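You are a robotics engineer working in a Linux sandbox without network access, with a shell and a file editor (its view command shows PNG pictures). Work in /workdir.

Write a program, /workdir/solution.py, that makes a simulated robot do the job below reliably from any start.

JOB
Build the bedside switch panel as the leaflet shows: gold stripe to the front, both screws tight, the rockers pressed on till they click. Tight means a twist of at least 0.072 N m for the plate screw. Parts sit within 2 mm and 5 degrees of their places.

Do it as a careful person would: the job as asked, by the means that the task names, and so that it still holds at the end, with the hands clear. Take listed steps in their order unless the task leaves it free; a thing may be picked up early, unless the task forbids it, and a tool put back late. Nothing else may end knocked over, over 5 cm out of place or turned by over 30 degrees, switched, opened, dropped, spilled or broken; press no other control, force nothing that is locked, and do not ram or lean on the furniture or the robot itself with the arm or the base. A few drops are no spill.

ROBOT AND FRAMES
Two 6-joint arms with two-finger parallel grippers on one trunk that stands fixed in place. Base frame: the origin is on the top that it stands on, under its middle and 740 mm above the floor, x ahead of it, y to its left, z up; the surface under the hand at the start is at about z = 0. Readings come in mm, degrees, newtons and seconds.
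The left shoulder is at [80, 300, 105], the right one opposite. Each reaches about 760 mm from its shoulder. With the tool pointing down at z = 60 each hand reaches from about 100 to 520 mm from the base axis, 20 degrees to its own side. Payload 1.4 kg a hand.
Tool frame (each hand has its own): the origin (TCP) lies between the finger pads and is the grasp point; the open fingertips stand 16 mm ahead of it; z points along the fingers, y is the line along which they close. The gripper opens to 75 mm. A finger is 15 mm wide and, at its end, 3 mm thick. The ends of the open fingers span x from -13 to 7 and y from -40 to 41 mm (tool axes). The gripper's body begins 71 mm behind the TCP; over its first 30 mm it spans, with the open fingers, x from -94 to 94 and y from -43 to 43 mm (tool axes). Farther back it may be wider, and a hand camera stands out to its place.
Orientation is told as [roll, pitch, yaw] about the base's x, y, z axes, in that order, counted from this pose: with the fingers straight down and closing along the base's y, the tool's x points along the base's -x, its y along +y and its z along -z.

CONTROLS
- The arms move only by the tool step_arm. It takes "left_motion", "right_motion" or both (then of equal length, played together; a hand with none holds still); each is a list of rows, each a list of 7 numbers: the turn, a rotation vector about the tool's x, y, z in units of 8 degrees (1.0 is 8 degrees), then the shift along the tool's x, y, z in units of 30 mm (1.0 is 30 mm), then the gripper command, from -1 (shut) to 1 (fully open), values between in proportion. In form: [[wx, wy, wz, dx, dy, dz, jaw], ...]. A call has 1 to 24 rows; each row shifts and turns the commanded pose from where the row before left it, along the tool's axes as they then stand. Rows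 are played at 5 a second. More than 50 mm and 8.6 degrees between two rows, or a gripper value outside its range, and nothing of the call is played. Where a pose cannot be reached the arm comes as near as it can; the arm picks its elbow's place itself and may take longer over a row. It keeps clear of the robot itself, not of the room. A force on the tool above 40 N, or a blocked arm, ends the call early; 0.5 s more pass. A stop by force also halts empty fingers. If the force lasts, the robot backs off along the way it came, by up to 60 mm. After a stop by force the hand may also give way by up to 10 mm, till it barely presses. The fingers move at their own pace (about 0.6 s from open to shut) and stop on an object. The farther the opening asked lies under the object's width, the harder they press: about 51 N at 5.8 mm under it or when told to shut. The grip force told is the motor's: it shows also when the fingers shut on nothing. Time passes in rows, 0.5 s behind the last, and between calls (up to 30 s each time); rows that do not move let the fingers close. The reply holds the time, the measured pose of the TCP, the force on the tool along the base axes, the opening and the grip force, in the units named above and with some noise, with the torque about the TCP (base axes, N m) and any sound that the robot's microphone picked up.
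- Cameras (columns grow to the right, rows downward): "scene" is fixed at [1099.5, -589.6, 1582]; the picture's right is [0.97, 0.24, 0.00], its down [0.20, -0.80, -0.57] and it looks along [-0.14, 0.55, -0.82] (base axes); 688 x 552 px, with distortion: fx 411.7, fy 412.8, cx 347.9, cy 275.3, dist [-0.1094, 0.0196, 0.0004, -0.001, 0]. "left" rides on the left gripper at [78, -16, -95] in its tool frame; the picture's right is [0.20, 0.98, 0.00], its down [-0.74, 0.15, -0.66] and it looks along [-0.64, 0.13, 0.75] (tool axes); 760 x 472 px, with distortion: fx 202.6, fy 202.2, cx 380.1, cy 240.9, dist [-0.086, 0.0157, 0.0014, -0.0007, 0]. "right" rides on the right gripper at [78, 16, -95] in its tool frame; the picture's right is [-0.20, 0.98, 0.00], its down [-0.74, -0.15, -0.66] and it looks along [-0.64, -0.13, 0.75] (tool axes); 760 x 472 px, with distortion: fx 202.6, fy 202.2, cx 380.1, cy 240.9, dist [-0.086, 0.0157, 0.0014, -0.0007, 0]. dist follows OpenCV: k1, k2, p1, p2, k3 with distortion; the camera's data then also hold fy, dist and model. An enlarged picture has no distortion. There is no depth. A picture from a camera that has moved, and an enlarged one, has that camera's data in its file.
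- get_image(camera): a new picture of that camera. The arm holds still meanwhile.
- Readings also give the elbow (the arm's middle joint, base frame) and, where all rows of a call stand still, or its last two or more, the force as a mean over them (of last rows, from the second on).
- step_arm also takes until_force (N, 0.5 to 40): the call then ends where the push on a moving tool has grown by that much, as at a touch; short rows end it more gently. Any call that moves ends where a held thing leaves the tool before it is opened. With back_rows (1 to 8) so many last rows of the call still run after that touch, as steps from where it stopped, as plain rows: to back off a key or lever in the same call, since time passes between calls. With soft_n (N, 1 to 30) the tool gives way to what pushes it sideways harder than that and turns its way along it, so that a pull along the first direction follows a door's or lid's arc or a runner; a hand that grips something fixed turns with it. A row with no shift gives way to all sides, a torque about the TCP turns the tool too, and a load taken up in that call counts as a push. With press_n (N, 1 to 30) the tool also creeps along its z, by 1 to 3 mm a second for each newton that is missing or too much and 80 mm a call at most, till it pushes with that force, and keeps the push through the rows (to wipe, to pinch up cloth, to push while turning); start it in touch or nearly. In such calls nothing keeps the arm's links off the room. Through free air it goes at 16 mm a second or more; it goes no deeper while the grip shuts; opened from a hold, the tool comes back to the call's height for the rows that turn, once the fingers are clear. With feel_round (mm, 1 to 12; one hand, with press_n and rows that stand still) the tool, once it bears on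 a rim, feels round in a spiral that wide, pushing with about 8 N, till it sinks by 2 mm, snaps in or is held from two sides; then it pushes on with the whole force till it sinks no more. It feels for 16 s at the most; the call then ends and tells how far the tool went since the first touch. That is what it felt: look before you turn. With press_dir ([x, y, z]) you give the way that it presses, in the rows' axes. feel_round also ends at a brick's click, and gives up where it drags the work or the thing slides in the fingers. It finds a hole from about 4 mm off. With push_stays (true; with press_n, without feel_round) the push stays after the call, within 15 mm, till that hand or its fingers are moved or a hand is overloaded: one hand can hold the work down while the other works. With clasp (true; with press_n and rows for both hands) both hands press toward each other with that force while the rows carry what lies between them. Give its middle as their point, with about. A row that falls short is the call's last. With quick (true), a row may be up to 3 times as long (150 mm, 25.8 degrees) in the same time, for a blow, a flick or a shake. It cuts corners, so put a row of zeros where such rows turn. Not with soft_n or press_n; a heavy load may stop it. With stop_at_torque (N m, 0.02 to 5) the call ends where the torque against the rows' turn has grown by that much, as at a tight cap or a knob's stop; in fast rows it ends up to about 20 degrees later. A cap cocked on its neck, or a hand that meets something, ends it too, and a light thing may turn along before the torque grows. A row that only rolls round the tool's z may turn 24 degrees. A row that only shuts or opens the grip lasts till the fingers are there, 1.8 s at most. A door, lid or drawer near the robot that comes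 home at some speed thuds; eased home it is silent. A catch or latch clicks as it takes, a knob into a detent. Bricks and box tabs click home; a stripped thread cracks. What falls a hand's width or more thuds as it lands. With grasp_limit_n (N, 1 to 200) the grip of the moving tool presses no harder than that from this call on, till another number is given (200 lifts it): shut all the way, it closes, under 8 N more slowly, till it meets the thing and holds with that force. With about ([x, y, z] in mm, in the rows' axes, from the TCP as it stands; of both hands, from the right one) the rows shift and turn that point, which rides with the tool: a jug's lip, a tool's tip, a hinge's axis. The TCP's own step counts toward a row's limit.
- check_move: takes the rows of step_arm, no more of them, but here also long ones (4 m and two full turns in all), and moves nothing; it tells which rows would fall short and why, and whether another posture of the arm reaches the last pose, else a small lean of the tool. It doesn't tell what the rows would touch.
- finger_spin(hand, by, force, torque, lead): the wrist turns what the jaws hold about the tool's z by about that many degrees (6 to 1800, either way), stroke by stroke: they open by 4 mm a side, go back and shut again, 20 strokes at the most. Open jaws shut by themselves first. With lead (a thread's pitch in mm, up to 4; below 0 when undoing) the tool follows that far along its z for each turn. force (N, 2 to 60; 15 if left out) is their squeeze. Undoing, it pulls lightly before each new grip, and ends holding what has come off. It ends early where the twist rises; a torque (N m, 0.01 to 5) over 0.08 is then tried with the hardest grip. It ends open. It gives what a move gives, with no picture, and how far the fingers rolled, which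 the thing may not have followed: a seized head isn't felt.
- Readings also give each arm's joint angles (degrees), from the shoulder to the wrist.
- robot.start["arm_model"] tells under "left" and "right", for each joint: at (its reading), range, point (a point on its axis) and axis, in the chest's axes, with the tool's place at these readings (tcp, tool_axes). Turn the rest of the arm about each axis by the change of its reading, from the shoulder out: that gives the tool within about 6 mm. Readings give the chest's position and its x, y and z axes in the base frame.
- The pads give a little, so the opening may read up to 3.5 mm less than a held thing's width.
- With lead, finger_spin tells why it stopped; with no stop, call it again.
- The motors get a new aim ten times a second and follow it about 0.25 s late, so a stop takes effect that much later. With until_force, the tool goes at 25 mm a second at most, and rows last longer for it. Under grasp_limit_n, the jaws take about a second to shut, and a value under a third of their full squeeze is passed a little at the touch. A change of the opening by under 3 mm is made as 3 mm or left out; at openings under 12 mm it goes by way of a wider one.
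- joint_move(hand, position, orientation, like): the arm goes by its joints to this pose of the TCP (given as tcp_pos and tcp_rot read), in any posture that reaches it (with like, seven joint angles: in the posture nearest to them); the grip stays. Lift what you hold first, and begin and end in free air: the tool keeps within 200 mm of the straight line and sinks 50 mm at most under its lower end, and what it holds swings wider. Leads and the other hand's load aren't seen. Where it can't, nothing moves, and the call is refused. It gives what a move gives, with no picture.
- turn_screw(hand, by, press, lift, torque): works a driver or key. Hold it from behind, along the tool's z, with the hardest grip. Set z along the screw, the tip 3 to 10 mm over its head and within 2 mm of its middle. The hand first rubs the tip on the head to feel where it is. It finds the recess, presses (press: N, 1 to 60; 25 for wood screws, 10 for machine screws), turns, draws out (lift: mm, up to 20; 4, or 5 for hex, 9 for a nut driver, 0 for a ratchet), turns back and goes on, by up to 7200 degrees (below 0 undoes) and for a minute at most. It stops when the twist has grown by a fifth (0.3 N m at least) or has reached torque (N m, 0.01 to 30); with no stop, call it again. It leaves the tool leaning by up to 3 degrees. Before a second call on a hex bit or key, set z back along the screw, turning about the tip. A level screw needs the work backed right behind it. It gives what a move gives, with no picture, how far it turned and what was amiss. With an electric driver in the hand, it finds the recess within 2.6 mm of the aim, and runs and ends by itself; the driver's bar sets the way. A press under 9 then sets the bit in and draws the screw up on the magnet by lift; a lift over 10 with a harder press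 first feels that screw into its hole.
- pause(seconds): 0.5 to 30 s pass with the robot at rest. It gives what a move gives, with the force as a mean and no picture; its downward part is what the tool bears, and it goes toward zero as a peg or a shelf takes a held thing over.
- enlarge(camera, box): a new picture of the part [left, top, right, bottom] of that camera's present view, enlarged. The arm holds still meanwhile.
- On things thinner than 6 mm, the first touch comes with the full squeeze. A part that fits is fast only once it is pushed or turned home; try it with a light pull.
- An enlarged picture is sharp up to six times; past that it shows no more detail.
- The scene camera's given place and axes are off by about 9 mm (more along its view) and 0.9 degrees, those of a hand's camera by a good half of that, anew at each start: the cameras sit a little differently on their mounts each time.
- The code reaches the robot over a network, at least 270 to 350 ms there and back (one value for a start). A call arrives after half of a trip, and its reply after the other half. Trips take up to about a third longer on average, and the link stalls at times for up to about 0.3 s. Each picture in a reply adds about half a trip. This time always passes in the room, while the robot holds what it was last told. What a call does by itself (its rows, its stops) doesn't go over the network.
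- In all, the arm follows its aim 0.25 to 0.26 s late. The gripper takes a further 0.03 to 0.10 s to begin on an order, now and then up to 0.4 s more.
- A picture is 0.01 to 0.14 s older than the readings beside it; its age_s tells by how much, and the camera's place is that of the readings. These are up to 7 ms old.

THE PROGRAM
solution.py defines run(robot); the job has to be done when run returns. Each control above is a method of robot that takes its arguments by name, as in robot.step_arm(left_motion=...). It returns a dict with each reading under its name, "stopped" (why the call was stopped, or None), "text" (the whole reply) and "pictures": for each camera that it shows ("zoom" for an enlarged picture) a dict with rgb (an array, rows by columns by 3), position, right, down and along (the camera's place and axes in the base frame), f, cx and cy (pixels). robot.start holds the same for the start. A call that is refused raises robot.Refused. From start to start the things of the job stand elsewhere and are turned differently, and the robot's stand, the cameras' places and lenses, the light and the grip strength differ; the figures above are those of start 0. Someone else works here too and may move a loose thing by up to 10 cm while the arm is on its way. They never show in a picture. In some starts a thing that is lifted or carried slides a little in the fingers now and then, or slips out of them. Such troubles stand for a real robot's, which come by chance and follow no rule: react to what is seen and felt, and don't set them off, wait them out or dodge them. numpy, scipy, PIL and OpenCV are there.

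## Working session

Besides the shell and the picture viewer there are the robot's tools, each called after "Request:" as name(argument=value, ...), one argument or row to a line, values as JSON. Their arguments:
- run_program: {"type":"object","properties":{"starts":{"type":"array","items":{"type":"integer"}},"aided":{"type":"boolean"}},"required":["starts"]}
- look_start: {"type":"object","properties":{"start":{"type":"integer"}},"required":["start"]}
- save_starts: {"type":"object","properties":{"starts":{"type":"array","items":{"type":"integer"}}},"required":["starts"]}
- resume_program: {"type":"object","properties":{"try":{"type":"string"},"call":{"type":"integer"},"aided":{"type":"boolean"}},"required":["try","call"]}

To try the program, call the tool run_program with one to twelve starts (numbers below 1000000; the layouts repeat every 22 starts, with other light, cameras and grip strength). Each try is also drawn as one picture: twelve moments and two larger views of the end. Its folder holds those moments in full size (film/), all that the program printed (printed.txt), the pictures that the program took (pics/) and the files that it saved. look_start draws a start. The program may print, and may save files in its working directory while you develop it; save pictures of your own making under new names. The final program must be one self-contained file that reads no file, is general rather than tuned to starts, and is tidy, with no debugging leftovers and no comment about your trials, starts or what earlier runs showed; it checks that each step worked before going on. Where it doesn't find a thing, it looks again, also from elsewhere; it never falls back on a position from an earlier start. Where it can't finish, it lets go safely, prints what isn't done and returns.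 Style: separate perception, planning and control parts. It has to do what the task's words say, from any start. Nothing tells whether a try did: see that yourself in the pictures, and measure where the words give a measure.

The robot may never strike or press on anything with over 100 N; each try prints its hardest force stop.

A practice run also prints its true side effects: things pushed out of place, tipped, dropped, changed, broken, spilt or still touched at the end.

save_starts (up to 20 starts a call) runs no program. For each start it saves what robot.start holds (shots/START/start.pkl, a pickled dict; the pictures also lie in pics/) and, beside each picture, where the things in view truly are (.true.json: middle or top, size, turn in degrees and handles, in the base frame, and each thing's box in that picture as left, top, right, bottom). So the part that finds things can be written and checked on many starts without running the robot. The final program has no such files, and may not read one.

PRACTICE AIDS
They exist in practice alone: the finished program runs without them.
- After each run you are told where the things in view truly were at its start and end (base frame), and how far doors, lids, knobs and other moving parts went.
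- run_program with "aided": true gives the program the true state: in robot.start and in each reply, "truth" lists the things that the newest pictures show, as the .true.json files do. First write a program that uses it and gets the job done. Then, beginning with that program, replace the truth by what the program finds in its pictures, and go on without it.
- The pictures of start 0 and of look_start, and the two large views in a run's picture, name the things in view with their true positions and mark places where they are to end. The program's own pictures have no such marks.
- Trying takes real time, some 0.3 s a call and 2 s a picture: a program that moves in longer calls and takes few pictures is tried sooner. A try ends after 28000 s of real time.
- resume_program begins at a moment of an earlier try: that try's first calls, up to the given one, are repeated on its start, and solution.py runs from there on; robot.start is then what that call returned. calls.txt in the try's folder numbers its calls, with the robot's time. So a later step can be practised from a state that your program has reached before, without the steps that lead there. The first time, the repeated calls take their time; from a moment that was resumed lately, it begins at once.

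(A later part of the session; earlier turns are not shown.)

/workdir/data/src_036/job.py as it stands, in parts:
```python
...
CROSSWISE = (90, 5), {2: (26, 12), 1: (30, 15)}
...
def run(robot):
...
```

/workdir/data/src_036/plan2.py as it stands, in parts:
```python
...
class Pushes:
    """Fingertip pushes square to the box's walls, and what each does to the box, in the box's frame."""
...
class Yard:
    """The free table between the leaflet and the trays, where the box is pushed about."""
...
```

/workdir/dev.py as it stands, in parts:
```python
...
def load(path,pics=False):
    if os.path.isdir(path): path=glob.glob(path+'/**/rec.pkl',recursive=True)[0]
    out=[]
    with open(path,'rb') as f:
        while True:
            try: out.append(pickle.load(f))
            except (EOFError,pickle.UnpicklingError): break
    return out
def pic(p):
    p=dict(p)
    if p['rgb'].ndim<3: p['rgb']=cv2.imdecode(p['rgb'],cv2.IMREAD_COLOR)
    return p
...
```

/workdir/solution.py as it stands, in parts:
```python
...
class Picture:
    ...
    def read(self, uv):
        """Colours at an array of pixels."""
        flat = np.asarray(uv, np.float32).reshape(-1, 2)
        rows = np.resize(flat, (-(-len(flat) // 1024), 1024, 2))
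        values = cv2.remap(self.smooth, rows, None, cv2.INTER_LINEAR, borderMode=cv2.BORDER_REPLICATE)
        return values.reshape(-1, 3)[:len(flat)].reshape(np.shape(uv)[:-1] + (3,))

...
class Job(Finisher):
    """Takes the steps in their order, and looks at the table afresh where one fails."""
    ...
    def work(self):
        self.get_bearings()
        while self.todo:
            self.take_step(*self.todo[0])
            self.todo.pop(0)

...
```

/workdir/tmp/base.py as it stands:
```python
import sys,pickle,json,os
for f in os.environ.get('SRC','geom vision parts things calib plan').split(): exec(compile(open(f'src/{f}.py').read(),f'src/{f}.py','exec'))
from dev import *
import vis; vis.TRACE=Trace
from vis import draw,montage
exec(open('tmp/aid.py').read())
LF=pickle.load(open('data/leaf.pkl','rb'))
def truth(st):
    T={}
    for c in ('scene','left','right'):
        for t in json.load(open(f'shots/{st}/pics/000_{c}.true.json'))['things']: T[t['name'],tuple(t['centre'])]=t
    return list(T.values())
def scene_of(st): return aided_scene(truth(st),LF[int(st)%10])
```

Request:
run_program(
  starts=[72,73,74,77,78,79,80,81,82,84,86,87],
)

```text
start 72: the program ran to its end; ended at 2838 s after 1051 calls; force stops 0; side effects: none; picture: runs/036_start72/film.png
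truly, at the start (base frame, mm): wall box middle [477.0, -7.0, 24.0], turned -161.0 degrees; grid frame middle [508.0, -304.0, 17.0], turned 89.0 degrees; switch module middle [563.0, 211.0, 19.0], turned 90.0 degrees; switch module middle [563.0, 263.0, 19.0], turned 90.0 degrees; cover plate middle [396.0, -303.0, 18.0], turned 89.0 degrees; switch module middle [563.0, 315.0, 19.0], turned 90.0 degrees; switch module middle [563.0, 367.0, 19.0], turned 90.0 degrees; switch module middle [532.0, 478.0, 15.0], turned 100.0 degrees; terminal block middle [573.0, -305.0, 14.0], turned 89.0 degrees; telephone jack module middle [400.0, 207.0, 17.0], turned 90.0 degrees; socket module middle [400.0, 270.0, 17.0], turned 90.0 degrees; switch rocker middle [487.0, 211.0, 10.0], turned 90.0 degrees; switch rocker middle [487.0, 419.0, 10.0], turned 90.0 degrees; switch rocker middle [487.0, 263.0, 10.0], turned 90.0 degrees; switch rocker middle [487.0, 315.0, 10.0], turned 90.0 degrees; switch rocker middle [487.0, 367.0, 10.0], turned 90.0 degrees
truly, at the end (base frame, mm): wall box middle [464.0, 100.0, 24.0], turned 2.0 degrees; grid frame middle [464.0, 99.0, 43.0], turned 2.0 degrees; switch module middle [377.0, 97.0, 44.0], turned 2.0 degrees; switch module middle [402.0, 98.0, 44.0], turned -178.0 degrees; cover plate middle [463.0, 99.0, 51.0], turned 2.0 degrees; switch module middle [426.0, 99.0, 44.0], turned -178.0 degrees; switch module middle [452.0, 99.0, 44.0], turned -178.0 degrees; switch module middle [477.0, 100.0, 44.0], turned -178.0 degrees; telephone jack module middle [502.0, 100.0, 42.0], turned 2.0 degrees; socket module middle [539.0, 102.0, 42.0], turned 2.0 degrees; switch rocker middle [477.0, 100.0, 61.0], turned -178.0 degrees;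 switch rocker middle [377.0, 97.0, 61.0], turned -177.0 degrees; switch rocker middle [452.0, 99.0, 61.0], turned 3.0 degrees; switch rocker middle [426.0, 99.0, 61.0], turned 3.0 degrees; switch rocker middle [402.0, 98.0, 61.0], turned -177.0 degrees; plate screw middle [344.0, 96.0, 46.0], turned -172.0 degrees
te112 gr136 sw206 sw242 sw280 sw314 sw348 te372 so394 co461 sc647 sc825 sw920 sw952 sw988 sw1019 sw1048 The panel is built.

start 73: the program ran to its end; ended at 2438 s after 1024 calls; force stops 0; side effects: none; picture: runs/036_start73/film.png
truly, at the start (base frame, mm): wall box middle [500.0, -11.0, 24.0], turned 16.0 degrees; grid frame middle [510.0, -354.0, 17.0], turned 87.0 degrees; switch module middle [563.0, 161.0, 19.0], turned 90.0 degrees; switch module middle [563.0, 213.0, 19.0], turned 90.0 degrees; cover plate middle [398.0, -347.0, 18.0], turned 87.0 degrees; switch module middle [563.0, 265.0, 19.0], turned 90.0 degrees; switch module middle [569.0, 379.0, 19.0], turned 86.0 degrees; switch module middle [539.0, 434.0, 15.0], turned 67.0 degrees; terminal block middle [574.0, -358.0, 14.0], turned 87.0 degrees; telephone jack module middle [400.0, 157.0, 17.0], turned 90.0 degrees; socket module middle [400.0, 220.0, 17.0], turned 90.0 degrees; switch rocker middle [487.0, 161.0, 10.0], turned 90.0 degrees; switch rocker middle [487.0, 369.0, 10.0], turned 90.0 degrees; switch rocker middle [487.0, 213.0, 10.0], turned 90.0 degrees; switch rocker middle [487.0, 265.0, 10.0], turned 90.0 degrees; switch rocker middle [477.0, 316.0, 10.0], turned 48.0 degrees
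truly, at the end (base frame, mm): wall box middle [480.0, 60.0, 24.0], turned 5.0 degrees; switch module middle [394.0, 52.0, 44.0], turned 5.0 degrees; switch module middle [419.0, 54.0, 44.0], turned -175.0 degrees; cover plate middle [479.0, 60.0, 51.0], turned 5.0 degrees; switch module middle [443.0, 57.0, 44.0], turned 5.0 degrees; switch module middle [468.0, 59.0, 44.0], turned 5.0 degrees; switch module middle [493.0, 61.0, 44.0], turned 5.0 degrees; telephone jack module middle [518.0, 63.0, 42.0], turned 5.0 degrees; socket module middle [555.0, 66.0, 42.0], turned 5.0 degrees; switch rocker middle [493.0, 61.0, 61.0], turned 5.0 degrees; switch rocker middle [394.0, 52.0, 61.0], turned -175.0 degrees; switch rocker middle [468.0, 59.0, 61.0], turned 5.0 degrees; switch rocker middle [443.0, 57.0, 61.0], turned 5.0 degrees; switch rocker middle [419.0, 54.0, 61.0], turned 5.0 degrees; plate screw middle [600.0, 71.0, 46.0], turned 77.0 degrees; plate screw middle [361.0, 50.0, 46.0], turned 92.0 degrees
te93 gr117 sw182 sw224 sw248 sw272 sw301 te329 339 socket module: the socket module is not in the hand
so402 co467 sc631 sc870 sw895 sw927 sw962 sw990 sw1021 The panel is built.

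start 74: the program did not end by itself; ended at 29 s after 12 calls; force stops 0; side effects: none; picture: runs/036_start74/film.png
truly, at the start (base frame, mm): wall box middle [498.0, -27.0, 24.0], turned -7.0 degrees; grid frame middle [508.0, -298.0, 17.0], turned 95.0 degrees; switch module middle [563.0, 211.0, 19.0], turned 90.0 degrees; switch module middle [563.0, 263.0, 19.0], turned 90.0 degrees; cover plate middle [396.0, -307.0, 18.0], turned 95.0 degrees; switch module middle [563.0, 315.0, 19.0], turned 90.0 degrees; switch module middle [528.0, 482.0, 15.0], turned -87.0 degrees; switch module middle [581.0, 380.0, 19.0], turned 91.0 degrees; terminal block middle [572.0, -292.0, 14.0], turned 95.0 degrees; telephone jack module middle [400.0, 207.0, 17.0], turned 90.0 degrees; socket module middle [400.0, 270.0, 17.0], turned 90.0 degrees; switch rocker middle [487.0, 211.0, 10.0], turned 90.0 degrees; switch rocker middle [487.0, 419.0, 10.0], turned 90.0 degrees; switch rocker middle [487.0, 263.0, 10.0], turned 90.0 degrees; switch rocker middle [487.0, 315.0, 10.0], turned 90.0 degrees; switch rocker middle [487.0, 367.0, 10.0], turned 90.0 degrees
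truly, at the end (base frame, mm): wall box middle [498.0, -27.0, 24.0], turned -7.0 degrees; grid frame middle [508.0, -298.0, 17.0], turned 95.0 degrees; switch module middle [563.0, 211.0, 19.0], turned 90.0 degrees; switch module middle [563.0, 263.0, 19.0], turned 90.0 degrees; cover plate middle [396.0, -307.0, 18.0], turned 95.0 degrees; switch module middle [563.0, 315.0, 19.0], turned 90.0 degrees; switch module middle [528.0, 482.0, 15.0], turned -87.0 degrees; switch module middle [581.0, 380.0, 19.0], turned 91.0 degrees; terminal block middle [572.0, -292.0, 14.0], turned 95.0 degrees; telephone jack module middle [400.0, 207.0, 17.0], turned 90.0 degrees; socket module middle [400.0, 270.0, 17.0], turned 90.0 degrees; switch rocker middle [487.0, 211.0, 10.0], turned 90.0 degrees; switch rocker middle [487.0, 419.0, 10.0], turned 90.0 degrees; switch rocker middle [487.0, 263.0, 10.0], turned 90.0 degrees; switch rocker middle [487.0, 315.0, 10.0], turned 90.0 degrees; switch rocker middle [487.0, 367.0, 10.0], turned 90.0 degrees

start 77: the simulator could not run this start; take another

start 78: the program ran to its end; ended at 2376 s after 1091 calls; force stops 0; side effects: none; picture: runs/036_start78/film.png
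truly, at the start (base frame, mm): wall box middle [511.0, 18.0, 24.0], turned 96.0 degrees; grid frame middle [519.0, -303.0, 17.0], turned 81.0 degrees; switch module middle [563.0, 211.0, 19.0], turned 90.0 degrees; switch module middle [563.0, 263.0, 19.0], turned 90.0 degrees; cover plate middle [408.0, -286.0, 18.0], turned 81.0 degrees; switch module middle [508.0, 477.0, 15.0], turned 51.0 degrees; switch module middle [563.0, 367.0, 19.0], turned 90.0 degrees; switch module middle [604.0, 488.0, 15.0], turned -14.0 degrees; terminal block middle [583.0, -313.0, 14.0], turned 81.0 degrees; telephone jack module middle [400.0, 207.0, 17.0], turned 90.0 degrees; socket module middle [400.0, 270.0, 17.0], turned 90.0 degrees; switch rocker middle [487.0, 211.0, 10.0], turned 90.0 degrees; switch rocker middle [487.0, 419.0, 10.0], turned 90.0 degrees; switch rocker middle [487.0, 263.0, 10.0], turned 90.0 degrees; switch rocker middle [487.0, 315.0, 10.0], turned 90.0 degrees; switch rocker middle [498.0, 363.0, 10.0], turned 114.0 degrees
truly, at the end (base frame, mm): wall box middle [387.0, 28.0, 24.0], turned 92.0 degrees; grid frame middle [388.0, 27.0, 43.0], turned 92.0 degrees; switch module middle [390.0, -60.0, 44.0], turned 92.0 degrees; switch module middle [389.0, -35.0, 44.0], turned -88.0 degrees; cover plate middle [388.0, 27.0, 51.0], turned 91.0 degrees; switch module middle [388.0, 15.0, 44.0], turned 92.0 degrees; switch module middle [389.0, -10.0, 44.0], turned -88.0 degrees; switch module middle [387.0, 39.0, 44.0], turned 92.0 degrees; telephone jack module middle [387.0, 64.0, 42.0], turned 92.0 degrees; socket module middle [386.0, 102.0, 42.0], turned 92.0 degrees; switch rocker middle [487.0, 211.0, 10.0], turned 90.0 degrees; switch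 rocker middle [487.0, 419.0, 10.0], turned 90.0 degrees; switch rocker middle [487.0, 263.0, 10.0], turned 90.0 degrees; switch rocker middle [488.0, 315.0, 10.0], turned 90.0 degrees; switch rocker middle [498.0, 363.0, 10.0], turned 114.0 degrees; plate screw middle [387.0, 183.0, 13.0], turned -4.0 degrees
te98 gr126 sw197 sw233 sw269 sw293 sw331 te353 so375 co448 646 the screw does not find its hole
798 screw: the screw does not come tight
856 screw: the screw does not come tight
928 screw: the screw does not come tight
982 screw: the screw does not come tight
1032 screw: the screw does not come tight
1086 screw: the screw does not come tight
Stopped: the screw could not be fitted.
Not done: screw 2, screw 1, switch rocker 5, switch rocker 4, switch rocker 3, switch rocker 2, switch rocker 1.

start 79: the program ran to its end; ended at 3369 s after 1469 calls; force stops 0; side effects: none; picture: runs/036_start79/film.png
truly, at the start (base frame, mm): wall box middle [478.0, -42.0, 24.0], turned 161.0 degrees; grid frame middle [518.0, -301.0, 17.0], turned 90.0 degrees; switch module middle [563.0, 211.0, 19.0], turned 90.0 degrees; switch module middle [563.0, 263.0, 19.0], turned 90.0 degrees; cover plate middle [406.0, -302.0, 18.0], turned 90.0 degrees; switch module middle [563.0, 315.0, 19.0], turned 90.0 degrees; switch module middle [563.0, 367.0, 19.0], turned 90.0 degrees; switch module middle [563.0, 419.0, 19.0], turned 90.0 degrees; terminal block middle [583.0, -301.0, 14.0], turned 90.0 degrees; telephone jack module middle [400.0, 207.0, 17.0], turned 90.0 degrees; socket module middle [400.0, 270.0, 17.0], turned 90.0 degrees; switch rocker middle [487.0, 211.0, 10.0], turned 90.0 degrees; switch rocker middle [487.0, 419.0, 10.0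], turned 90.0 degrees; switch rocker middle [487.0, 263.0, 10.0], turned 90.0 degrees; switch rocker middle [487.0, 315.0, 10.0], turned 90.0 degrees; switch rocker middle [487.0, 367.0, 10.0], turned 90.0 degrees
truly, at the end (base frame, mm): wall box middle [468.0, 93.0, 24.0], turned -3.0 degrees; switch module middle [382.0, 98.0, 44.0], turned -3.0 degrees; switch module middle [407.0, 96.0, 44.0], turned 176.0 degrees; cover plate middle [470.0, 92.0, 51.0], turned -3.0 degrees; switch module middle [432.0, 95.0, 44.0], turned 177.0 degrees; switch module middle [457.0, 94.0, 44.0], turned 177.0 degrees; switch module middle [481.0, 92.0, 44.0], turned 177.0 degrees; telephone jack module middle [506.0, 90.0, 42.0], turned -3.0 degrees; socket module middle [544.0, 88.0, 42.0], turned -3.0 degrees; switch rocker middle [481.0, 92.0, 61.0], turned 177.0 degrees; switch rocker middle [382.0, 98.0, 61.0], turned 177.0 degrees; switch rocker middle [457.0, 94.0, 61.0], turned -3.0 degrees; switch rocker middle [432.0, 95.0, 61.0], turned -3.0 degrees; switch rocker middle [407.0, 96.0, 61.0], turned -4.0 degrees; plate screw middle [348.0, 100.0, 46.0], turned 149.0 degrees; plate screw middle [588.0, 86.0, 46.0], turned 59.0 degrees
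te110 gr140 sw220 sw256 sw292 sw326 sw366 te390 so455 co524 sc690 sc959 sw984 sw1014 sw1088 1185 switch rocker: the switch rocker does not go in
1319 switch rocker: the switch rocker does not go in
sw1431 sw1466 The panel is built.

start 80: the program ran to its end; ended at 2455 s after 989 calls; force stops 0; side effects: none; picture: runs/036_start80/film.png
truly, at the start (base frame, mm): wall box middle [475.0, -9.0, 24.0], turned 162.0 degrees; grid frame middle [512.0, -326.0, 17.0], turned 83.0 degrees; switch module middle [563.0, 211.0, 19.0], turned 90.0 degrees; switch module middle [563.0, 263.0, 19.0], turned 90.0 degrees; cover plate middle [400.0, -313.0, 18.0], turned 83.0 degrees; switch module middle [536.0, 488.0, 15.0], turned 143.0 degrees; switch module middle [563.0, 367.0, 19.0], turned 90.0 degrees; switch module middle [563.0, 419.0, 19.0], turned 90.0 degrees; terminal block middle [576.0, -333.0, 14.0], turned 83.0 degrees; telephone jack module middle [400.0, 207.0, 17.0], turned 90.0 degrees; socket module middle [400.0, 270.0, 17.0], turned 90.0 degrees; switch rocker middle [487.0, 211.0, 10.0], turned 90.0 degrees; switch rocker middle [487.0, 419.0, 10.0], turned 90.0 degrees; switch rocker middle [487.0, 263.0, 10.0], turned 90.0 degrees; switch rocker middle [487.0, 315.0, 10.0], turned 90.0 degrees; switch rocker middle [487.0, 367.0, 10.0], turned 90.0 degrees
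truly, at the end (base frame, mm): wall box middle [465.0, 106.0, 24.0], turned -2.0 degrees; switch module middle [378.0, 108.0, 44.0], turned -2.0 degrees; switch module middle [403.0, 107.0, 44.0], turned 178.0 degrees; cover plate middle [464.0, 106.0, 51.0], turned -2.0 degrees; switch module middle [478.0, 105.0, 44.0], turned 178.0 degrees; switch module middle [428.0, 107.0, 44.0], turned 178.0 degrees; switch module middle [453.0, 106.0, 44.0], turned 178.0 degrees; telephone jack module middle [503.0, 104.0, 42.0], turned -2.0 degrees; socket module middle [540.0, 103.0, 42.0], turned -2.0 degrees; switch rocker middle [478.0, 105.0, 61.0], turned 179.0 degrees; switch rocker middle [378.0, 108.0, 61.0], turned 179.0 degrees; switch rocker middle [453.0, 106.0, 61.0], turned 179.0 degrees; switch rocker middle [428.0, 107.0, 61.0], turned -2.0 degrees; switch rocker middle [403.0, 107.0, 61.0], turned 179.0 degrees; plate screw middle [584.0, 101.0, 46.0], turned 107.0 degrees; plate screw middle [345.0, 110.0, 46.0], turned 118.0 degrees
te95 gr119 sw189 sw241 sw285 sw323 sw347 te373 so397 co470 sc646 sc838 sw864 sw890 sw915 sw943 sw986 The panel is built.

start 81: the program ran to its end; ended at 2745 s after 1145 calls; force stops 0; side effects: none; picture: runs/036_start81/film.png
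truly, at the start (base frame, mm): wall box middle [505.0, -3.0, 24.0], turned 22.0 degrees; grid frame middle [515.0, -306.0, 17.0], turned 83.0 degrees; switch module middle [563.0, 211.0, 19.0], turned 90.0 degrees; switch module middle [563.0, 263.0, 19.0], turned 90.0 degrees; cover plate middle [404.0, -292.0, 18.0], turned 83.0 degrees; switch module middle [583.0, 343.0, 19.0], turned -115.0 degrees; switch module middle [543.0, 484.0, 15.0], turned -176.0 degrees; switch module middle [609.0, 483.0, 15.0], turned 63.0 degrees; terminal block middle [580.0, -314.0, 14.0], turned 83.0 degrees; telephone jack module middle [400.0, 207.0, 17.0], turned 90.0 degrees; socket module middle [400.0, 270.0, 17.0], turned 90.0 degrees; switch rocker middle [487.0, 211.0, 10.0], turned 90.0 degrees; switch rocker middle [487.0, 419.0, 10.0], turned 90.0 degrees; switch rocker middle [487.0, 263.0, 10.0], turned 90.0 degrees; switch rocker middle [487.0, 315.0, 10.0], turned 90.0 degrees; switch rocker middle [487.0, 367.0, 10.0], turned 90.0 degrees
truly, at the end (base frame, mm): wall box middle [485.0, 103.0, 24.0], turned 3.0 degrees; switch module middle [399.0, 99.0, 44.0], turned 3.0 degrees; switch module middle [424.0, 100.0, 44.0], turned -177.0 degrees; cover plate middle [486.0, 103.0, 51.0], turned 2.0 degrees; switch module middle [448.0, 101.0, 44.0], turned -177.0 degrees; switch module middle [498.0, 104.0, 44.0], turned -177.0 degrees; switch module middle [473.0, 103.0, 44.0], turned 3.0 degrees; telephone jack module middle [523.0, 105.0, 42.0], turned 3.0 degrees; socket module middle [560.0, 106.0, 42.0], turned 2.0 degrees; switch rocker middle [498.0, 104.0, 61.0], turned -177.0 degrees; switch rocker middle [399.0, 99.0, 61.0], turned -177.0 degrees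; switch rocker middle [473.0, 103.0, 61.0], turned -178.0 degrees; switch rocker middle [448.0, 101.0, 61.0], turned -177.0 degrees; switch rocker middle [424.0, 100.0, 61.0], turned -177.0 degrees; plate screw middle [365.0, 98.0, 46.0], turned 156.0 degrees; plate screw middle [605.0, 109.0, 46.0], turned 48.0 degrees
te88 gr112 sw183 sw233 sw278 sw317 sw339 te367 so419 co488 sc643 sc996 sw1032 sw1063 sw1090 sw1117 sw1142 The panel is built.

start 82: the program ran to its end; ended at 2361 s after 992 calls; force stops 0; side effects: none; picture: runs/036_start82/film.png
truly, at the start (base frame, mm): wall box middle [487.0, -14.0, 24.0], turned 32.0 degrees; grid frame middle [512.0, -328.0, 17.0], turned 96.0 degrees; switch module middle [563.0, 211.0, 19.0], turned 90.0 degrees; switch module middle [563.0, 263.0, 19.0], turned 90.0 degrees; cover plate middle [401.0, -340.0, 18.0], turned 96.0 degrees; switch module middle [563.0, 315.0, 19.0], turned 90.0 degrees; switch module middle [584.0, 409.0, 19.0], turned 169.0 degrees; switch module middle [462.0, 487.0, 15.0], turned 71.0 degrees; terminal block middle [577.0, -321.0, 14.0], turned 96.0 degrees; telephone jack module middle [400.0, 207.0, 17.0], turned 90.0 degrees; socket module middle [400.0, 270.0, 17.0], turned 90.0 degrees; switch rocker middle [487.0, 211.0, 10.0], turned 90.0 degrees; switch rocker middle [494.0, 433.0, 10.0], turned -92.0 degrees; switch rocker middle [487.0, 263.0, 10.0], turned 90.0 degrees; switch rocker middle [487.0, 315.0, 10.0], turned 90.0 degrees; switch rocker middle [487.0, 367.0, 10.0], turned 90.0 degrees
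truly, at the end (base frame, mm): wall box middle [466.0, 98.0, 24.0], turned 1.0 degrees; switch module middle [379.0, 96.0, 44.0], turned 1.0 degrees; switch module middle [404.0, 96.0, 44.0], turned -179.0 degrees; cover plate middle [465.0, 98.0, 51.0], turned 1.0 degrees; switch module middle [429.0, 97.0, 44.0], turned -179.0 degrees; switch module middle [454.0, 97.0, 44.0], turned -179.0 degrees; switch module middle [479.0, 97.0, 44.0], turned 1.0 degrees; telephone jack module middle [504.0, 98.0, 42.0], turned 1.0 degrees; socket module middle [541.0, 98.0, 42.0], turned 1.0 degrees; switch rocker middle [479.0, 97.0, 61.0], turned -179.0 degrees; switch rocker middle [379.0, 96.0, 61.0], turned -179.0 degrees; switch rocker middle [454.0, 97.0, 61.0], turned 1.0 degrees; switch rocker middle [429.0, 97.0, 61.0], turned 0.0 degrees; switch rocker middle [404.0, 96.0, 61.0], turned 1.0 degrees; plate screw middle [346.0, 97.0, 46.0], turned 152.0 degrees; plate screw middle [586.0, 99.0, 46.0], turned -11.0 degrees
te94 gr116 sw180 sw216 sw256 sw296 sw326 te350 so370 co437 sc669 sc858 sw882 sw907 sw933 sw958 sw989 The panel is built.

start 84: the program ran to its end; ended at 2514 s after 1041 calls; force stops 0; side effects: none; picture: runs/036_start84/film.png
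truly, at the start (base frame, mm): wall box middle [487.0, 13.0, 24.0], turned 47.0 degrees; grid frame middle [511.0, -316.0, 17.0], turned 84.0 degrees; switch module middle [608.0, 485.0, 15.0], turned -72.0 degrees; switch module middle [552.0, 213.0, 19.0], turned -5.0 degrees; cover plate middle [399.0, -306.0, 18.0], turned 84.0 degrees; switch module middle [555.0, 282.0, 19.0], turned -71.0 degrees; switch module middle [563.0, 367.0, 19.0], turned 90.0 degrees; switch module middle [509.0, 489.0, 15.0], turned -74.0 degrees; terminal block middle [576.0, -323.0, 14.0], turned 84.0 degrees; telephone jack module middle [400.0, 207.0, 17.0], turned 90.0 degrees; socket module middle [400.0, 270.0, 17.0], turned 90.0 degrees; switch rocker middle [487.0, 211.0, 10.0], turned 90.0 degrees; switch rocker middle [487.0, 419.0, 10.0], turned 90.0 degrees; switch rocker middle [487.0, 263.0, 10.0], turned 90.0 degrees; switch rocker middle [477.0, 313.0, 10.0], turned 73.0 degrees; switch rocker middle [487.0, 367.0, 10.0], turned 90.0 degrees
truly, at the end (base frame, mm): wall box middle [475.0, 86.0, 24.0], turned -4.0 degrees; switch module middle [488.0, 85.0, 44.0], turned -4.0 degrees; switch module middle [388.0, 91.0, 44.0], turned -4.0 degrees; cover plate middle [476.0, 86.0, 51.0], turned -4.0 degrees; switch module middle [413.0, 90.0, 44.0], turned 176.0 degrees; switch module middle [438.0, 88.0, 44.0], turned 176.0 degrees; switch module middle [463.0, 86.0, 44.0], turned 176.0 degrees; telephone jack module middle [512.0, 83.0, 42.0], turned -4.0 degrees; socket module middle [550.0, 80.0, 42.0], turned -4.0 degrees; switch rocker middle [488.0, 85.0, 61.0], turned 176.0 degrees; switch rocker middle [388.0, 91.0, 61.0], turned 177.0 degrees; switch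 rocker middle [463.0, 86.0, 61.0], turned -3.0 degrees; switch rocker middle [438.0, 88.0, 61.0], turned -3.0 degrees; switch rocker middle [413.0, 90.0, 61.0], turned 177.0 degrees; plate screw middle [594.0, 78.0, 46.0], turned 93.0 degrees; plate screw middle [355.0, 94.0, 46.0], turned 76.0 degrees
te85 gr107 sw217 sw249 sw287 290 switch module: the switch module is not where it was
sw330 sw372 te394 so416 co484 sc662 sc889 sw921 sw953 sw980 sw1008 sw1038 The panel is built.

start 86: the program ran to its end; ended at 1768 s after 749 calls; force stops 0; side effects: none; picture: runs/036_start86/film.png
truly, at the start (base frame, mm): wall box middle [482.0, -12.0, 24.0], turned -46.0 degrees; grid frame middle [511.0, -343.0, 17.0], turned 86.0 degrees; switch module middle [563.0, 211.0, 19.0], turned 90.0 degrees; switch module middle [563.0, 263.0, 19.0], turned 90.0 degrees; cover plate middle [399.0, -334.0, 18.0], turned 86.0 degrees; switch module middle [563.0, 315.0, 19.0], turned 90.0 degrees; switch module middle [563.0, 367.0, 19.0], turned 90.0 degrees; switch module middle [563.0, 419.0, 19.0], turned 90.0 degrees; terminal block middle [576.0, -348.0, 14.0], turned 86.0 degrees; telephone jack module middle [400.0, 207.0, 17.0], turned 90.0 degrees; socket module middle [400.0, 270.0, 17.0], turned 90.0 degrees; switch rocker middle [487.0, 211.0, 10.0], turned 90.0 degrees; switch rocker middle [487.0, 419.0, 10.0], turned 90.0 degrees; switch rocker middle [471.0, 257.0, 10.0], turned 179.0 degrees; switch rocker middle [487.0, 315.0, 10.0], turned 90.0 degrees; switch rocker middle [487.0, 367.0, 10.0], turned 90.0 degrees
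truly, at the end (base frame, mm): wall box middle [382.0, -23.0, 24.0], turned 92.0 degrees; switch module middle [386.0, -110.0, 44.0], turned 92.0 degrees; switch module middle [385.0, -85.0, 44.0], turned -88.0 degrees; cover plate middle [383.0, -24.0, 51.0], turned 92.0 degrees; switch module middle [384.0, -60.0, 44.0], turned 92.0 degrees; switch module middle [383.0, -35.0, 44.0], turned 92.0 degrees; switch module middle [382.0, -10.0, 44.0], turned -87.0 degrees; telephone jack module middle [381.0, 15.0, 42.0], turned 92.0 degrees; socket module middle [380.0, 52.0, 42.0], turned 92.0 degrees; switch rocker middle [487.0, 211.0, 10.0], turned 90.0 degrees; switch rocker middle [487.0, 419.0, 10.0], turned 90.0 degrees; switch rocker middle [471.0, 257.0, 10.0], turned 179.0 degrees; switch rocker middle [487.0, 315.0, 10.0], turned 90.0 degrees; switch rocker middle [487.0, 367.0, 10.0], turned 90.0 degrees; plate screw middle [378.0, 97.0, 46.0], turned 81.0 degrees; cross screwdriver middle [374.0, 420.0, 72.0], turned 90.0 degrees
te85 gr111 sw181 sw221 sw259 sw293 sw335 te357 so392 co460 sc667 669 screw: the box can't be brought to where it is needed
684 screw: the box can't be brought to where it is needed
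699 screw: the box can't be brought to where it is needed
714 screw: the box can't be brought to where it is needed
729 screw: the box can't be brought to where it is needed
744 screw: the box can't be brought to where it is needed
Stopped: the screw could not be fitted.
Not done: screw 1, switch rocker 5, switch rocker 4, switch rocker 3, switch rocker 2, switch rocker 1.

start 87: the program ran to its end; ended at 3017 s after 1112 calls; force stops 0; side effects: none; picture: runs/036_start87/film.png
truly, at the start (base frame, mm): wall box middle [453.0, 3.0, 24.0], turned -65.0 degrees; grid frame middle [507.0, -342.0, 17.0], turned 94.0 degrees; switch module middle [573.0, 218.0, 19.0], turned 85.0 degrees; switch module middle [563.0, 263.0, 19.0], turned 90.0 degrees; cover plate middle [396.0, -350.0, 18.0], turned 94.0 degrees; switch module middle [563.0, 315.0, 19.0], turned 90.0 degrees; switch module middle [553.0, 412.0, 19.0], turned -113.0 degrees; switch module middle [570.0, 487.0, 15.0], turned -142.0 degrees; terminal block middle [572.0, -337.0, 14.0], turned 94.0 degrees; telephone jack module middle [400.0, 207.0, 17.0], turned 90.0 degrees; socket module middle [400.0, 270.0, 17.0], turned 90.0 degrees; switch rocker middle [487.0, 211.0, 10.0], turned 90.0 degrees; switch rocker middle [487.0, 419.0, 10.0], turned 90.0 degrees; switch rocker middle [487.0, 263.0, 10.0], turned 90.0 degrees; switch rocker middle [487.0, 315.0, 10.0], turned 90.0 degrees; switch rocker middle [487.0, 367.0, 10.0], turned 90.0 degrees
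truly, at the end (base frame, mm): wall box middle [482.0, 99.0, 24.0], turned -3.0 degrees; grid frame middle [482.0, 99.0, 43.0], turned -3.0 degrees; switch module middle [395.0, 103.0, 44.0], turned -3.0 degrees; switch module middle [420.0, 102.0, 44.0], turned 177.0 degrees; cover plate middle [481.0, 99.0, 51.0], turned -2.0 degrees; switch module middle [445.0, 100.0, 44.0], turned 177.0 degrees; switch module middle [470.0, 99.0, 44.0], turned 177.0 degrees; switch module middle [495.0, 98.0, 44.0], turned 177.0 degrees; telephone jack module middle [519.0, 97.0, 42.0], turned -3.0 degrees; socket module middle [557.0, 95.0, 42.0], turned -2.0 degrees; switch rocker middle [495.0, 98.0, 61.0], turned 178.0 degrees; switch rocker middle [395.0, 103.0, 61.0], turned 178.0 degrees; switch rocker middle [470.0, 99.0, 61.0], turned 178.0 degrees; switch rocker middle [445.0, 100.0, 61.0], turned 178.0 degrees; switch rocker middle [420.0, 102.0, 61.0], turned 178.0 degrees; plate screw middle [602.0, 93.0, 46.0], turned 68.0 degrees
te86 gr108 sw192 sw226 sw262 sw290 sw314 te338 so362 418 cover plate: the cover plate is not in the hand
co455 sc645 sc950 sw980 sw1008 sw1051 sw1080 sw1109 The panel is built.
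```

```bash
cd /workdir
ls -la runs/036_start74; cat runs/036_start74/printed.txt; cat runs/036_start74/calls.txt | cut -c1-200
```

```text
total 4488
drwxr-xr-x  4 agent agent    4096 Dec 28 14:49 .
drwxr-xr-x 94 agent agent    4096 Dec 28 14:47 ..
-rw-r--r--  1 agent agent     222 Jan  1  1970 calls.txt
drwxr-xr-x  2 agent agent    4096 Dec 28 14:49 film
-rw-r--r--  1 agent agent  897051 Jan  1  1970 film.png
drwxr-xr-x  2 agent agent    4096 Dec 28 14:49 pics
-rw-r--r--  1 agent agent       0 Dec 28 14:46 printed.txt
-rw-r--r--  1 agent agent 3524820 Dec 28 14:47 rec.pkl
-rw-r--r--  1 agent agent  146408 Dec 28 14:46 solution.py
1 1.0 s joint_move
2 3.5 s step_arm
3 7.2 s step_arm
4 10.8 s step_arm
5 11.2 s get_image
6 14.9 s step_arm
7 18.4 s step_arm
8 18.7 s get_image
9 24.2 s step_arm
10 24.6 s get_image
11 28.3 s step_arm
12 28.6 s get_image
```

```bash
cd /workdir && cat tmp/p30.py tmp/a1.py tmp/a2.py; cat dev.py
```

```text
import sys,os,glob
os.environ['SRC']='geom vision parts things calib plan plan2 plan3'
exec(open('tmp/base.py').read())
out=[]
for run in sorted(glob.glob('runs/03[45]_start*')):
    L=[(n,name[5:],kw) for n,name,kw,r,w in load(run) if name.startswith('note:')]
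    out.append((run,L))
pickle.dump(out,open('data/notes35.pkl','wb'))
import sys,os,glob
os.environ['SRC']='geom vision parts things calib plan plan2 plan3'
exec(open('tmp/base.py').read())
run=sys.argv[1] if '/' in sys.argv[1] else 'runs/'+sys.argv[1]
L=load(run);lo=int(sys.argv[2]) if len(sys.argv)>2 else 0;hi=int(sys.argv[3]) if len(sys.argv)>3 else 99999
only=sys.argv[4].split(',') if len(sys.argv)>4 else None
f=lambda v:' '.join(f'{x:.1f}' for x in v)
def g(v):
    if isinstance(v,np.ndarray) and v.shape==(4,4): return '('+f(np.r_[v[:3,3],yaw_of(v)])+')'
    if isinstance(v,np.ndarray): return '('+f(v.ravel())+')'
    if isinstance(v,float): return f'{v:.2f}'
    return str(v)
for n,name,kw,r,w in L:
    if not lo<=n<=hi: continue
    if name.startswith('note:'):
        name=name[5:]
        if (only and name not in only) or (not only and name=='land'): continue
        if 'fit' in kw and 'guess' in kw: print(n,name,kw.get('kind','')[:6],f(difference(kw['fit'],kw['guess'])),'|',f"{kw['support']:.2f}",round(kw['amount']))
        elif name=='choice': print(n,name,kw['kind'],f(kw['grip'][:2]),kw['grip'][2],kw['grip'][3],kw['first'],kw['staging'] is not None and state_of(kw['staging']).round(),kw['give'])
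        elif name=='insert': print(n,name,kw['short'],' > '.join(f(v if i==0 else v[:3]) for i,v in enumerate(kw['log'])))
        elif name=='stock': print(n,name,' '.join(f'{k[:2]}{k[7:8]}({T[0,3]:.0f},{T[1,3]:.0f},{yaw_of(T):.0f})' for k,T in kw['things']))
        else: print(n,name,' '.join(f'{k}={g(v)}' for k,v in kw.items()))
    elif 'text' in r and n and (not only or 'msg' in only):
        t=[l for l in r['text'].split('\n') if not l.startswith(('left','right','chest','time','truth','stops so far')) and l.strip()]
        if t and name not in('enlarge','get_image'): print(n,name,' / '.join(t)[:300])
import sys,os
os.environ['SRC']='geom vision parts things calib plan plan2 plan3'
exec(open('tmp/base.py').read())

def overlay(run,ns,cols=3,w=500,out='tmp/m1.png'):
    L=load(run if '/' in run else 'runs/'+run);P={x[0]:x for x in L if x[3].get('pictures')};ims=[]
    for n in ns:
        p=Picture(pic(list(P[n][3]['pictures'].values())[0]));items=[]
        for m,name,kw,r,_ in L:
            if m==n and name.startswith('note:') and 'camera' in kw:
                p.pose=kw['camera'];p.hidden_by=[(hand_shape(max(kw['width'],0)),kw['tool'])]
                k=KINDS.get(kw.get('kind'))
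                if name in('note:sight','note:held','note:check'): items.append((k.shape,kw['fit']))
                elif name=='note:seat':
                    s=Shape().add(BOX.shape)
                    for nm,T in kw['inside']: s.add(KINDS[nm].shape,T)
                    items.append((s,kw['fit']@inv(kw['seat']),[(k.shape,kw['tool']@kw['held'])] if kw.get('held') is not None else []))
                hand=(hand_shape(max(kw['width'],0)),kw['camera']@inv(kw['lens']) if 'lens' in kw else kw['tool'])
        im=draw(p,items,gamma=0.55);cv2.putText(im,str(n),(5,18),0,0.6,(0,255,255),2);ims.append(im)
    cv2.imwrite(out,montage(ims,cols,w))
if __name__=='__main__': overlay(sys.argv[1],[int(a) for a in sys.argv[4:]],int(sys.argv[2]),int(sys.argv[3]))
import pickle,glob,cv2,numpy as np,os
np.set_printoptions(precision=2,suppress=True,linewidth=190)
def load(path,pics=False):
    if os.path.isdir(path): path=glob.glob(path+'/**/rec.pkl',recursive=True)[0]
    out=[]
    with open(path,'rb') as f:
        while True:
            try: out.append(pickle.load(f))
            except (EOFError,pickle.UnpicklingError): break
    return out
def pic(p):
    p=dict(p)
    if p['rgb'].ndim<3: p['rgb']=cv2.imdecode(p['rgb'],cv2.IMREAD_COLOR)
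    return p
def save(name,rgb): cv2.imwrite(name,rgb[...,::-1])
def head(path):
    return open(path).read().split("\nif __name__")[0]
```

```bash
cd /workdir && free -m; cat /sys/fs/cgroup/memory.max /sys/fs/cgroup/memory.peak /sys/fs/cgroup/memory.events 2>/dev/null; dmesg 2>/dev/null | tail -5; cat > tmp/replay.py <<'E'
"""replay recorded replies through solution.py: replay.py RUN [solution]"""
import sys,resource,time,faulthandler
faulthandler.enable()
from dev import *
L=[x for x in load('runs/'+sys.argv[1]) if not x[1].startswith('note:')]
src=open(sys.argv[2] if len(sys.argv)>2 else 'runs/'+sys.argv[1]+'/solution.py').read()
exec(compile(src,'sol','exec'))
def un(d):
    d=dict(d)
    if d.get('pictures'): d['pictures']={c:pic(p) for c,p in d['pictures'].items()}
    return d
class End(BaseException): pass
class R:
    class Refused(Exception): pass
    def __init__(s): s.start=un(L[0][3]);s.n=0;s.t=time.process_time()
    def note(s,*a,**k): pass
    def __getattr__(s,name):
        def call(**kw):
            s.n+=1;t=time.process_time()
            if t-s.t>2: print(s.n,name,f'{t-s.t:.1f}s',resource.getrusage(0).ru_maxrss//1024,'MB',flush=True)
            if s.n>=len(L) or L[s.n][1]!=name or s.n>int(os.environ.get('UPTO',9999)): raise End(s.n)
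            s._last=un(L[s.n][3]);s.t=time.process_time();return s._last
        return call
r=R();print('base',resource.getrusage(0).ru_maxrss//1024,'MB')
job=Job(r)
try: job.work()
except End as e: print('end',e,resource.getrusage(0).ru_maxrss//1024,'MB')
E
./py tmp/replay.py 036_start74
```

```text
               total        used        free      shared  buff/cache   available
Mem:            3984         293        3769          13          93        3691
Swap:              0           0           0
base 90 MB
13 step_arm 12.3s 398 MB
end 13 398 MB
```

```bash
cd /workdir && cat > tmp/mem.py <<'E'
import sys,tracemalloc,functools
src=open('tmp/replay.py').read().replace("r=R();","""
def wrapf(name,f):
    def g(*a,**k):
        c0=tracemalloc.get_traced_memory()[0];tracemalloc.reset_peak();r=f(*a,**k);c,p=tracemalloc.get_traced_memory()
        if p-c0>25e6: print('   ',name,'at',c0>>20,'peak +',(p-c0)>>20,'kept +',(c-c0)>>20,'rss',resource.getrusage(0).ru_maxrss//1024)
        return r
    return g
for nm in ('scan','locate'): globals()[nm]=wrapf(nm,globals()[nm])
Yard.plan=wrapf('plan',Yard.plan);Pushes.__init__=wrapf('pushes',Pushes.__init__)
tracemalloc.start()
r=R();""")
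exec(src)
E
./py tmp/mem.py 036_start74; sed -i 's/03\[45\]_start\*/036_start*/; s/notes35/notes36/' tmp/p30.py; ./py tmp/p30.py
```

```text
base 91 MB
    locate at 32 peak + 107 kept + 66 rss 244
    locate at 103 peak + 57 kept + 16 rss 268
    locate at 119 peak + 25 kept + 0 rss 268
    locate at 119 peak + 25 kept + 0 rss 268
    scan at 119 peak + 25 kept + 12 rss 268
    locate at 132 peak + 57 kept + 16 rss 298
    locate at 149 peak + 57 kept + 16 rss 314
    scan at 165 peak + 75 kept + 16 rss 351
    locate at 181 peak + 90 kept + 49 rss 380
    locate at 231 peak + 57 kept + 16 rss 397
    scan at 248 peak + 33 kept + 0 rss 397
    scan at 248 peak + 35 kept + 0 rss 397
    scan at 248 peak + 31 kept + 0 rss 397
    scan at 248 peak + 31 kept + 0 rss 397
    scan at 248 peak + 28 kept + 0 rss 397
    scan at 248 peak + 37 kept + 0 rss 397
    scan at 248 peak + 33 kept + 0 rss 397
    scan at 248 peak + 35 kept + 0 rss 397
    scan at 248 peak + 31 kept + 0 rss 397
    scan at 248 peak + 31 kept + 0 rss 397
    scan at 248 peak + 28 kept + 0 rss 397
13 step_arm 23.8s 397 MB
end 13 397 MB
```

```bash
cd /workdir && ./py tmp/a1.py 036_start78 449 800 insert,spin,screwpick,stroke,misgrip,check,msg,held,sight | cut -c1-230
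```

```text
468 spin lean=0 first=70 sweep=170 give=-5
468 screwpick yaw=-60 room=7.20
471 sight screw  1.5 0.6 1.4 -0.1 -0.1 -0.2 | 0.60 180
471 sight screw -0.2 0.3 -0.0 -0.0 0.0 0.0 | 0.54 39
476 held screw 4.4 -8.5 1.9 -21.1 -11.6 0.3 | 0.56 39
484 held screw -2.7 -8.8 1.6 -21.1 8.2 0.3 | 0.57 57
487 held screw -0.3 1.1 -0.0 -0.0 -0.0 0.0 | 0.60 67
487 insert -1 -2.4 -9.4 25.6 > -3.2 -8.7 21.0 > 0.0 0.2 -0.4 > -3.3 -7.9 20.2
496 held screw 1.7 5.6 0.8 14.8 -5.9 -0.1 | 0.65 43
499 held screw 1.6 6.5 1.1 17.2 -6.3 0.0 | 0.71 25
499 insert -1 2.8 4.3 27.6 > 1.1 1.1 19.6 > 0.0 0.0 -0.1 > 3.7 6.4 21.1
508 held screw 2.9 5.5 0.8 14.5 -5.9 -0.1 | 0.56 26
517 insert -2 4.0 4.9 25.9 > 1.2 -0.2 16.2 > -1.0 -3.7 12.2 > -2.0 1.0 12.0 > -2.5 0.4 11.8 > 0.7 1.6 12.1
522 held screw -0.6 2.3 0.1 3.7 -1.5 -0.1 | 0.40 63
530 insert -2 2.3 2.7 23.3 > -2.9 0.4 13.4 > -2.6 -2.0 10.3 > 2.2 -0.3 10.5 > 2.0 0.1 10.4 > 0.6 0.4 10.5
535 held screw 0.2 0.7 0.0 1.9 -0.7 -0.0 | 0.41 65
543 insert -2 1.3 1.7 21.9 > -1.3 0.4 14.2 > -1.2 -1.0 9.8 > 1.9 -0.1 9.7 > 1.5 -0.2 9.5 > -0.8 0.8 9.7
548 held screw -1.5 -7.1 1.9 -22.3 8.6 0.2 | 0.30 33
556 insert -2 0.6 1.5 22.9 > -0.9 0.5 17.1 > -1.4 -0.1 9.5 > -1.7 -1.6 9.1 > 0.3 -1.2 8.8 > 0.3 -2.0 8.9
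563 held screw 0.7 0.2 0.0 -0.0 -0.0 -0.0 | 0.45 57
571 insert -2 0.7 2.1 23.7 > -0.1 1.7 16.2 > -0.4 0.0 8.5 > -0.1 1.0 8.6 > -0.6 -0.1 8.3 > 0.5 0.8 8.6
580 held screw 2.6 3.2 0.1 5.7 -2.0 -0.1 | 0.39 36
588 insert -2 1.6 3.2 25.1 > 0.9 0.8 13.5 > 1.5 0.8 7.7 > 0.3 0.4 7.9 > 0.7 1.1 7.6 > 0.7 1.4 7.6
595 held screw 0.1 2.1 0.0 0.1 0.1 0.0 | 0.38 38
603 insert -2 0.8 2.2 23.4 > 2.7 2.6 14.2 > 1.3 2.6 7.9 > -0.3 -0.3 9.0 > -0.5 0.2 8.8 > -0.1 -0.5 9.2
608 held screw -0.4 2.5 0.0 3.8 -1.3 0.4 | 0.36 60
612 step_arm the left forearm leant on something, up to 7 N
616 step_arm the left forearm leant on something, up to 5 N
616 insert -2 1.7 3.1 21.8 > 7.2 -1.5 15.5 > 7.8 -1.7 12.0 > 6.6 -0.7 12.9 > 6.2 -1.0 12.6 > 4.2 0.8 12.8
617 step_arm the left forearm leant on something, up to 6 N
621 held screw 0.7 -4.1 0.4 -9.0 3.4 -2.6 | 0.34 39
630 insert -2 3.0 -3.6 23.3 > 3.4 2.1 17.3 > -0.5 1.7 8.7 > -0.4 0.1 8.8 > -0.6 -0.1 8.6 > 0.1 1.0 8.5
637 held screw -2.0 -5.9 0.9 -14.6 5.5 0.3 | 0.51 25
646 insert -2 -0.3 -4.5 23.7 > -0.7 1.7 16.4 > -1.2 -1.6 13.2 > 0.2 -0.4 12.9 > -1.4 -0.9 12.3 > 0.8 0.9 13.0
658 held screw 2.3 1.3 0.0 -1.8 0.5 0.0 | 0.53 34
660 held screw 2.6 6.0 1.0 17.0 -5.9 -0.2 | 0.21 20
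660 insert -1 4.0 1.5 24.4 > 0.1 1.5 18.6 > 0.0 -0.1 0.6 > 0.8 0.1 19.7
667 held screw -0.3 -1.4 0.2 -7.5 2.7 0.2 | 0.61 41
669 held screw -0.1 -2.3 0.0 -1.8 0.5 0.0 | 0.61 37
669 insert -1 -0.3 -1.7 23.1 > -1.0 1.0 20.5 > 0.0 0.3 -1.0 > -0.8 -2.1 20.4
674 held screw 0.5 -1.3 0.0 -2.1 0.5 0.0 | 0.48 46
676 held screw 1.8 6.9 1.2 19.1 -6.9 -0.2 | 0.59 20
676 insert -1 2.2 -2.4 23.4 > 1.1 0.3 21.0 > 0.1 0.4 -0.8 > 3.7 6.2 21.6
683 held screw 1.0 3.5 0.5 11.4 -4.0 -0.3 | 0.53 20
691 insert -2 3.4 4.2 23.3 > -2.2 1.4 12.7 > -2.0 -2.6 11.5 > -0.1 -1.4 11.3 > -1.2 -0.3 10.6 > 0.3 -1.4 11.1
698 held screw -0.7 -0.4 0.0 -1.5 0.9 0.0 | 0.58 22
706 insert -2 0.3 1.4 22.5 > 1.3 4.0 14.0 > 0.3 1.8 11.0 > 0.5 -2.8 11.1 > -1.2 -1.9 10.4 > 1.3 -2.5 10.6
711 held screw -1.7 -1.0 0.0 -2.0 0.8 0.0 | 0.66 28
719 insert -2 -0.6 -0.9 21.8 > 0.7 3.3 14.3 > -0.5 -1.7 11.5 > 1.2 -0.6 11.3 > 0.3 0.2 10.8 > 0.2 -1.7 11.1
724 held screw 0.3 2.7 0.2 7.6 -2.9 -0.1 | 0.57 28
732 insert -2 1.6 3.9 24.3 > 0.0 2.3 14.6 > -3.3 -1.6 8.5 > 1.9 1.3 8.9 > 0.9 0.9 8.5 > 1.5 0.4 8.7
741 held screw 0.1 2.2 0.1 4.1 -1.3 -0.1 | 0.48 29
745 insert 0 2.6 2.8 25.0 > -0.7 2.6 12.0 > -2.4 -0.4 7.0 > 0.0 2.5 6.6
747 stroke turned=169.64 turns=0.47 tip=(0.3 4.3 -2.5) lag=-0.33 torque=0.00 grip=56.10 width=7.80
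751 check screw -0.1 0.0 8.0 -0.0 -0.0 0.0 | 0.07 48
756 misgrip width=0.00
759 check screw -0.1 -0.0 0.9 0.0 -0.0 0.0 | 0.12 37
768 misgrip width=0.00
771 check screw -0.0 -0.1 -4.4 0.0 -0.0 -0.0 | 0.21 12
776 misgrip width=0.00
779 check screw -0.0 -0.1 -4.8 0.0 -0.0 -0.0 | 0.42 12
784 misgrip width=0.00
787 check screw -0.1 -0.0 -4.8 -0.0 -0.0 -0.0 | 0.67 11
796 misgrip width=0.00
```

```bash
cd /workdir && cat tmp/s21.py | head -40; ./py tmp/a2.py 036_start78 4 480 471 476 484 487 496 499 508 522 535 548 563 580
```

```text
import sys,os
os.environ['SRC']='geom vision parts things calib'
exec(open('tmp/base.py').read())
D=pickle.load(open('data/heldscrews.pkl','rb'))
def picture(d):
    p=Picture(pic(d['pic']));p.pose=d['camera'];p.hidden_by=[(hand_shape(max(d['width'],0)),d['tool'])];return p
def crop(d,poses,size=(150,260)):
    p=picture(d);T=d['guess'];a,b=p.project(apply(T,[(0,0,0),(0,0,25)]));s=np.linalg.norm(a-b)/130;mid=(a+b)/2
    M=np.array([[s,0,mid[0]-s*size[0]/2],[0,s,mid[1]-s*size[1]*.58]])
    im=cv2.warpAffine(p.rgb[...,::-1],M,size,flags=cv2.WARP_INVERSE_MAP|cv2.INTER_CUBIC);im=(255*(im/255.)**.6).astype(np.uint8)
    for T,c in poses:
        t=Trace(SCREW.shape,T,p,3)
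        for u in (t.uv-M[:,2])/s: cv2.circle(im,tuple(int(round(v)) for v in u),0,c,-1)
    cv2.putText(im,f"{d['run'][9:]}/{d['n']}",(2,12),0,.45,(0,255,255),1);return im
def sheet(ims,cols):
    ims=ims+[0*ims[0]]*(-len(ims)%cols);cv2.imwrite('tmp/m1.png',np.vstack([np.hstack(ims[i:i+cols]) for i in range(0,len(ims),cols)]))
if __name__=='__main__':
    S=[d for d in D if d['first']]+[d for d in D if d['run'].endswith('55') and d['n'] in (517,532,534,543,552)]
    sheet([crop(d,[(d['fit'],(0,255,0))]) for d in S],10)
```

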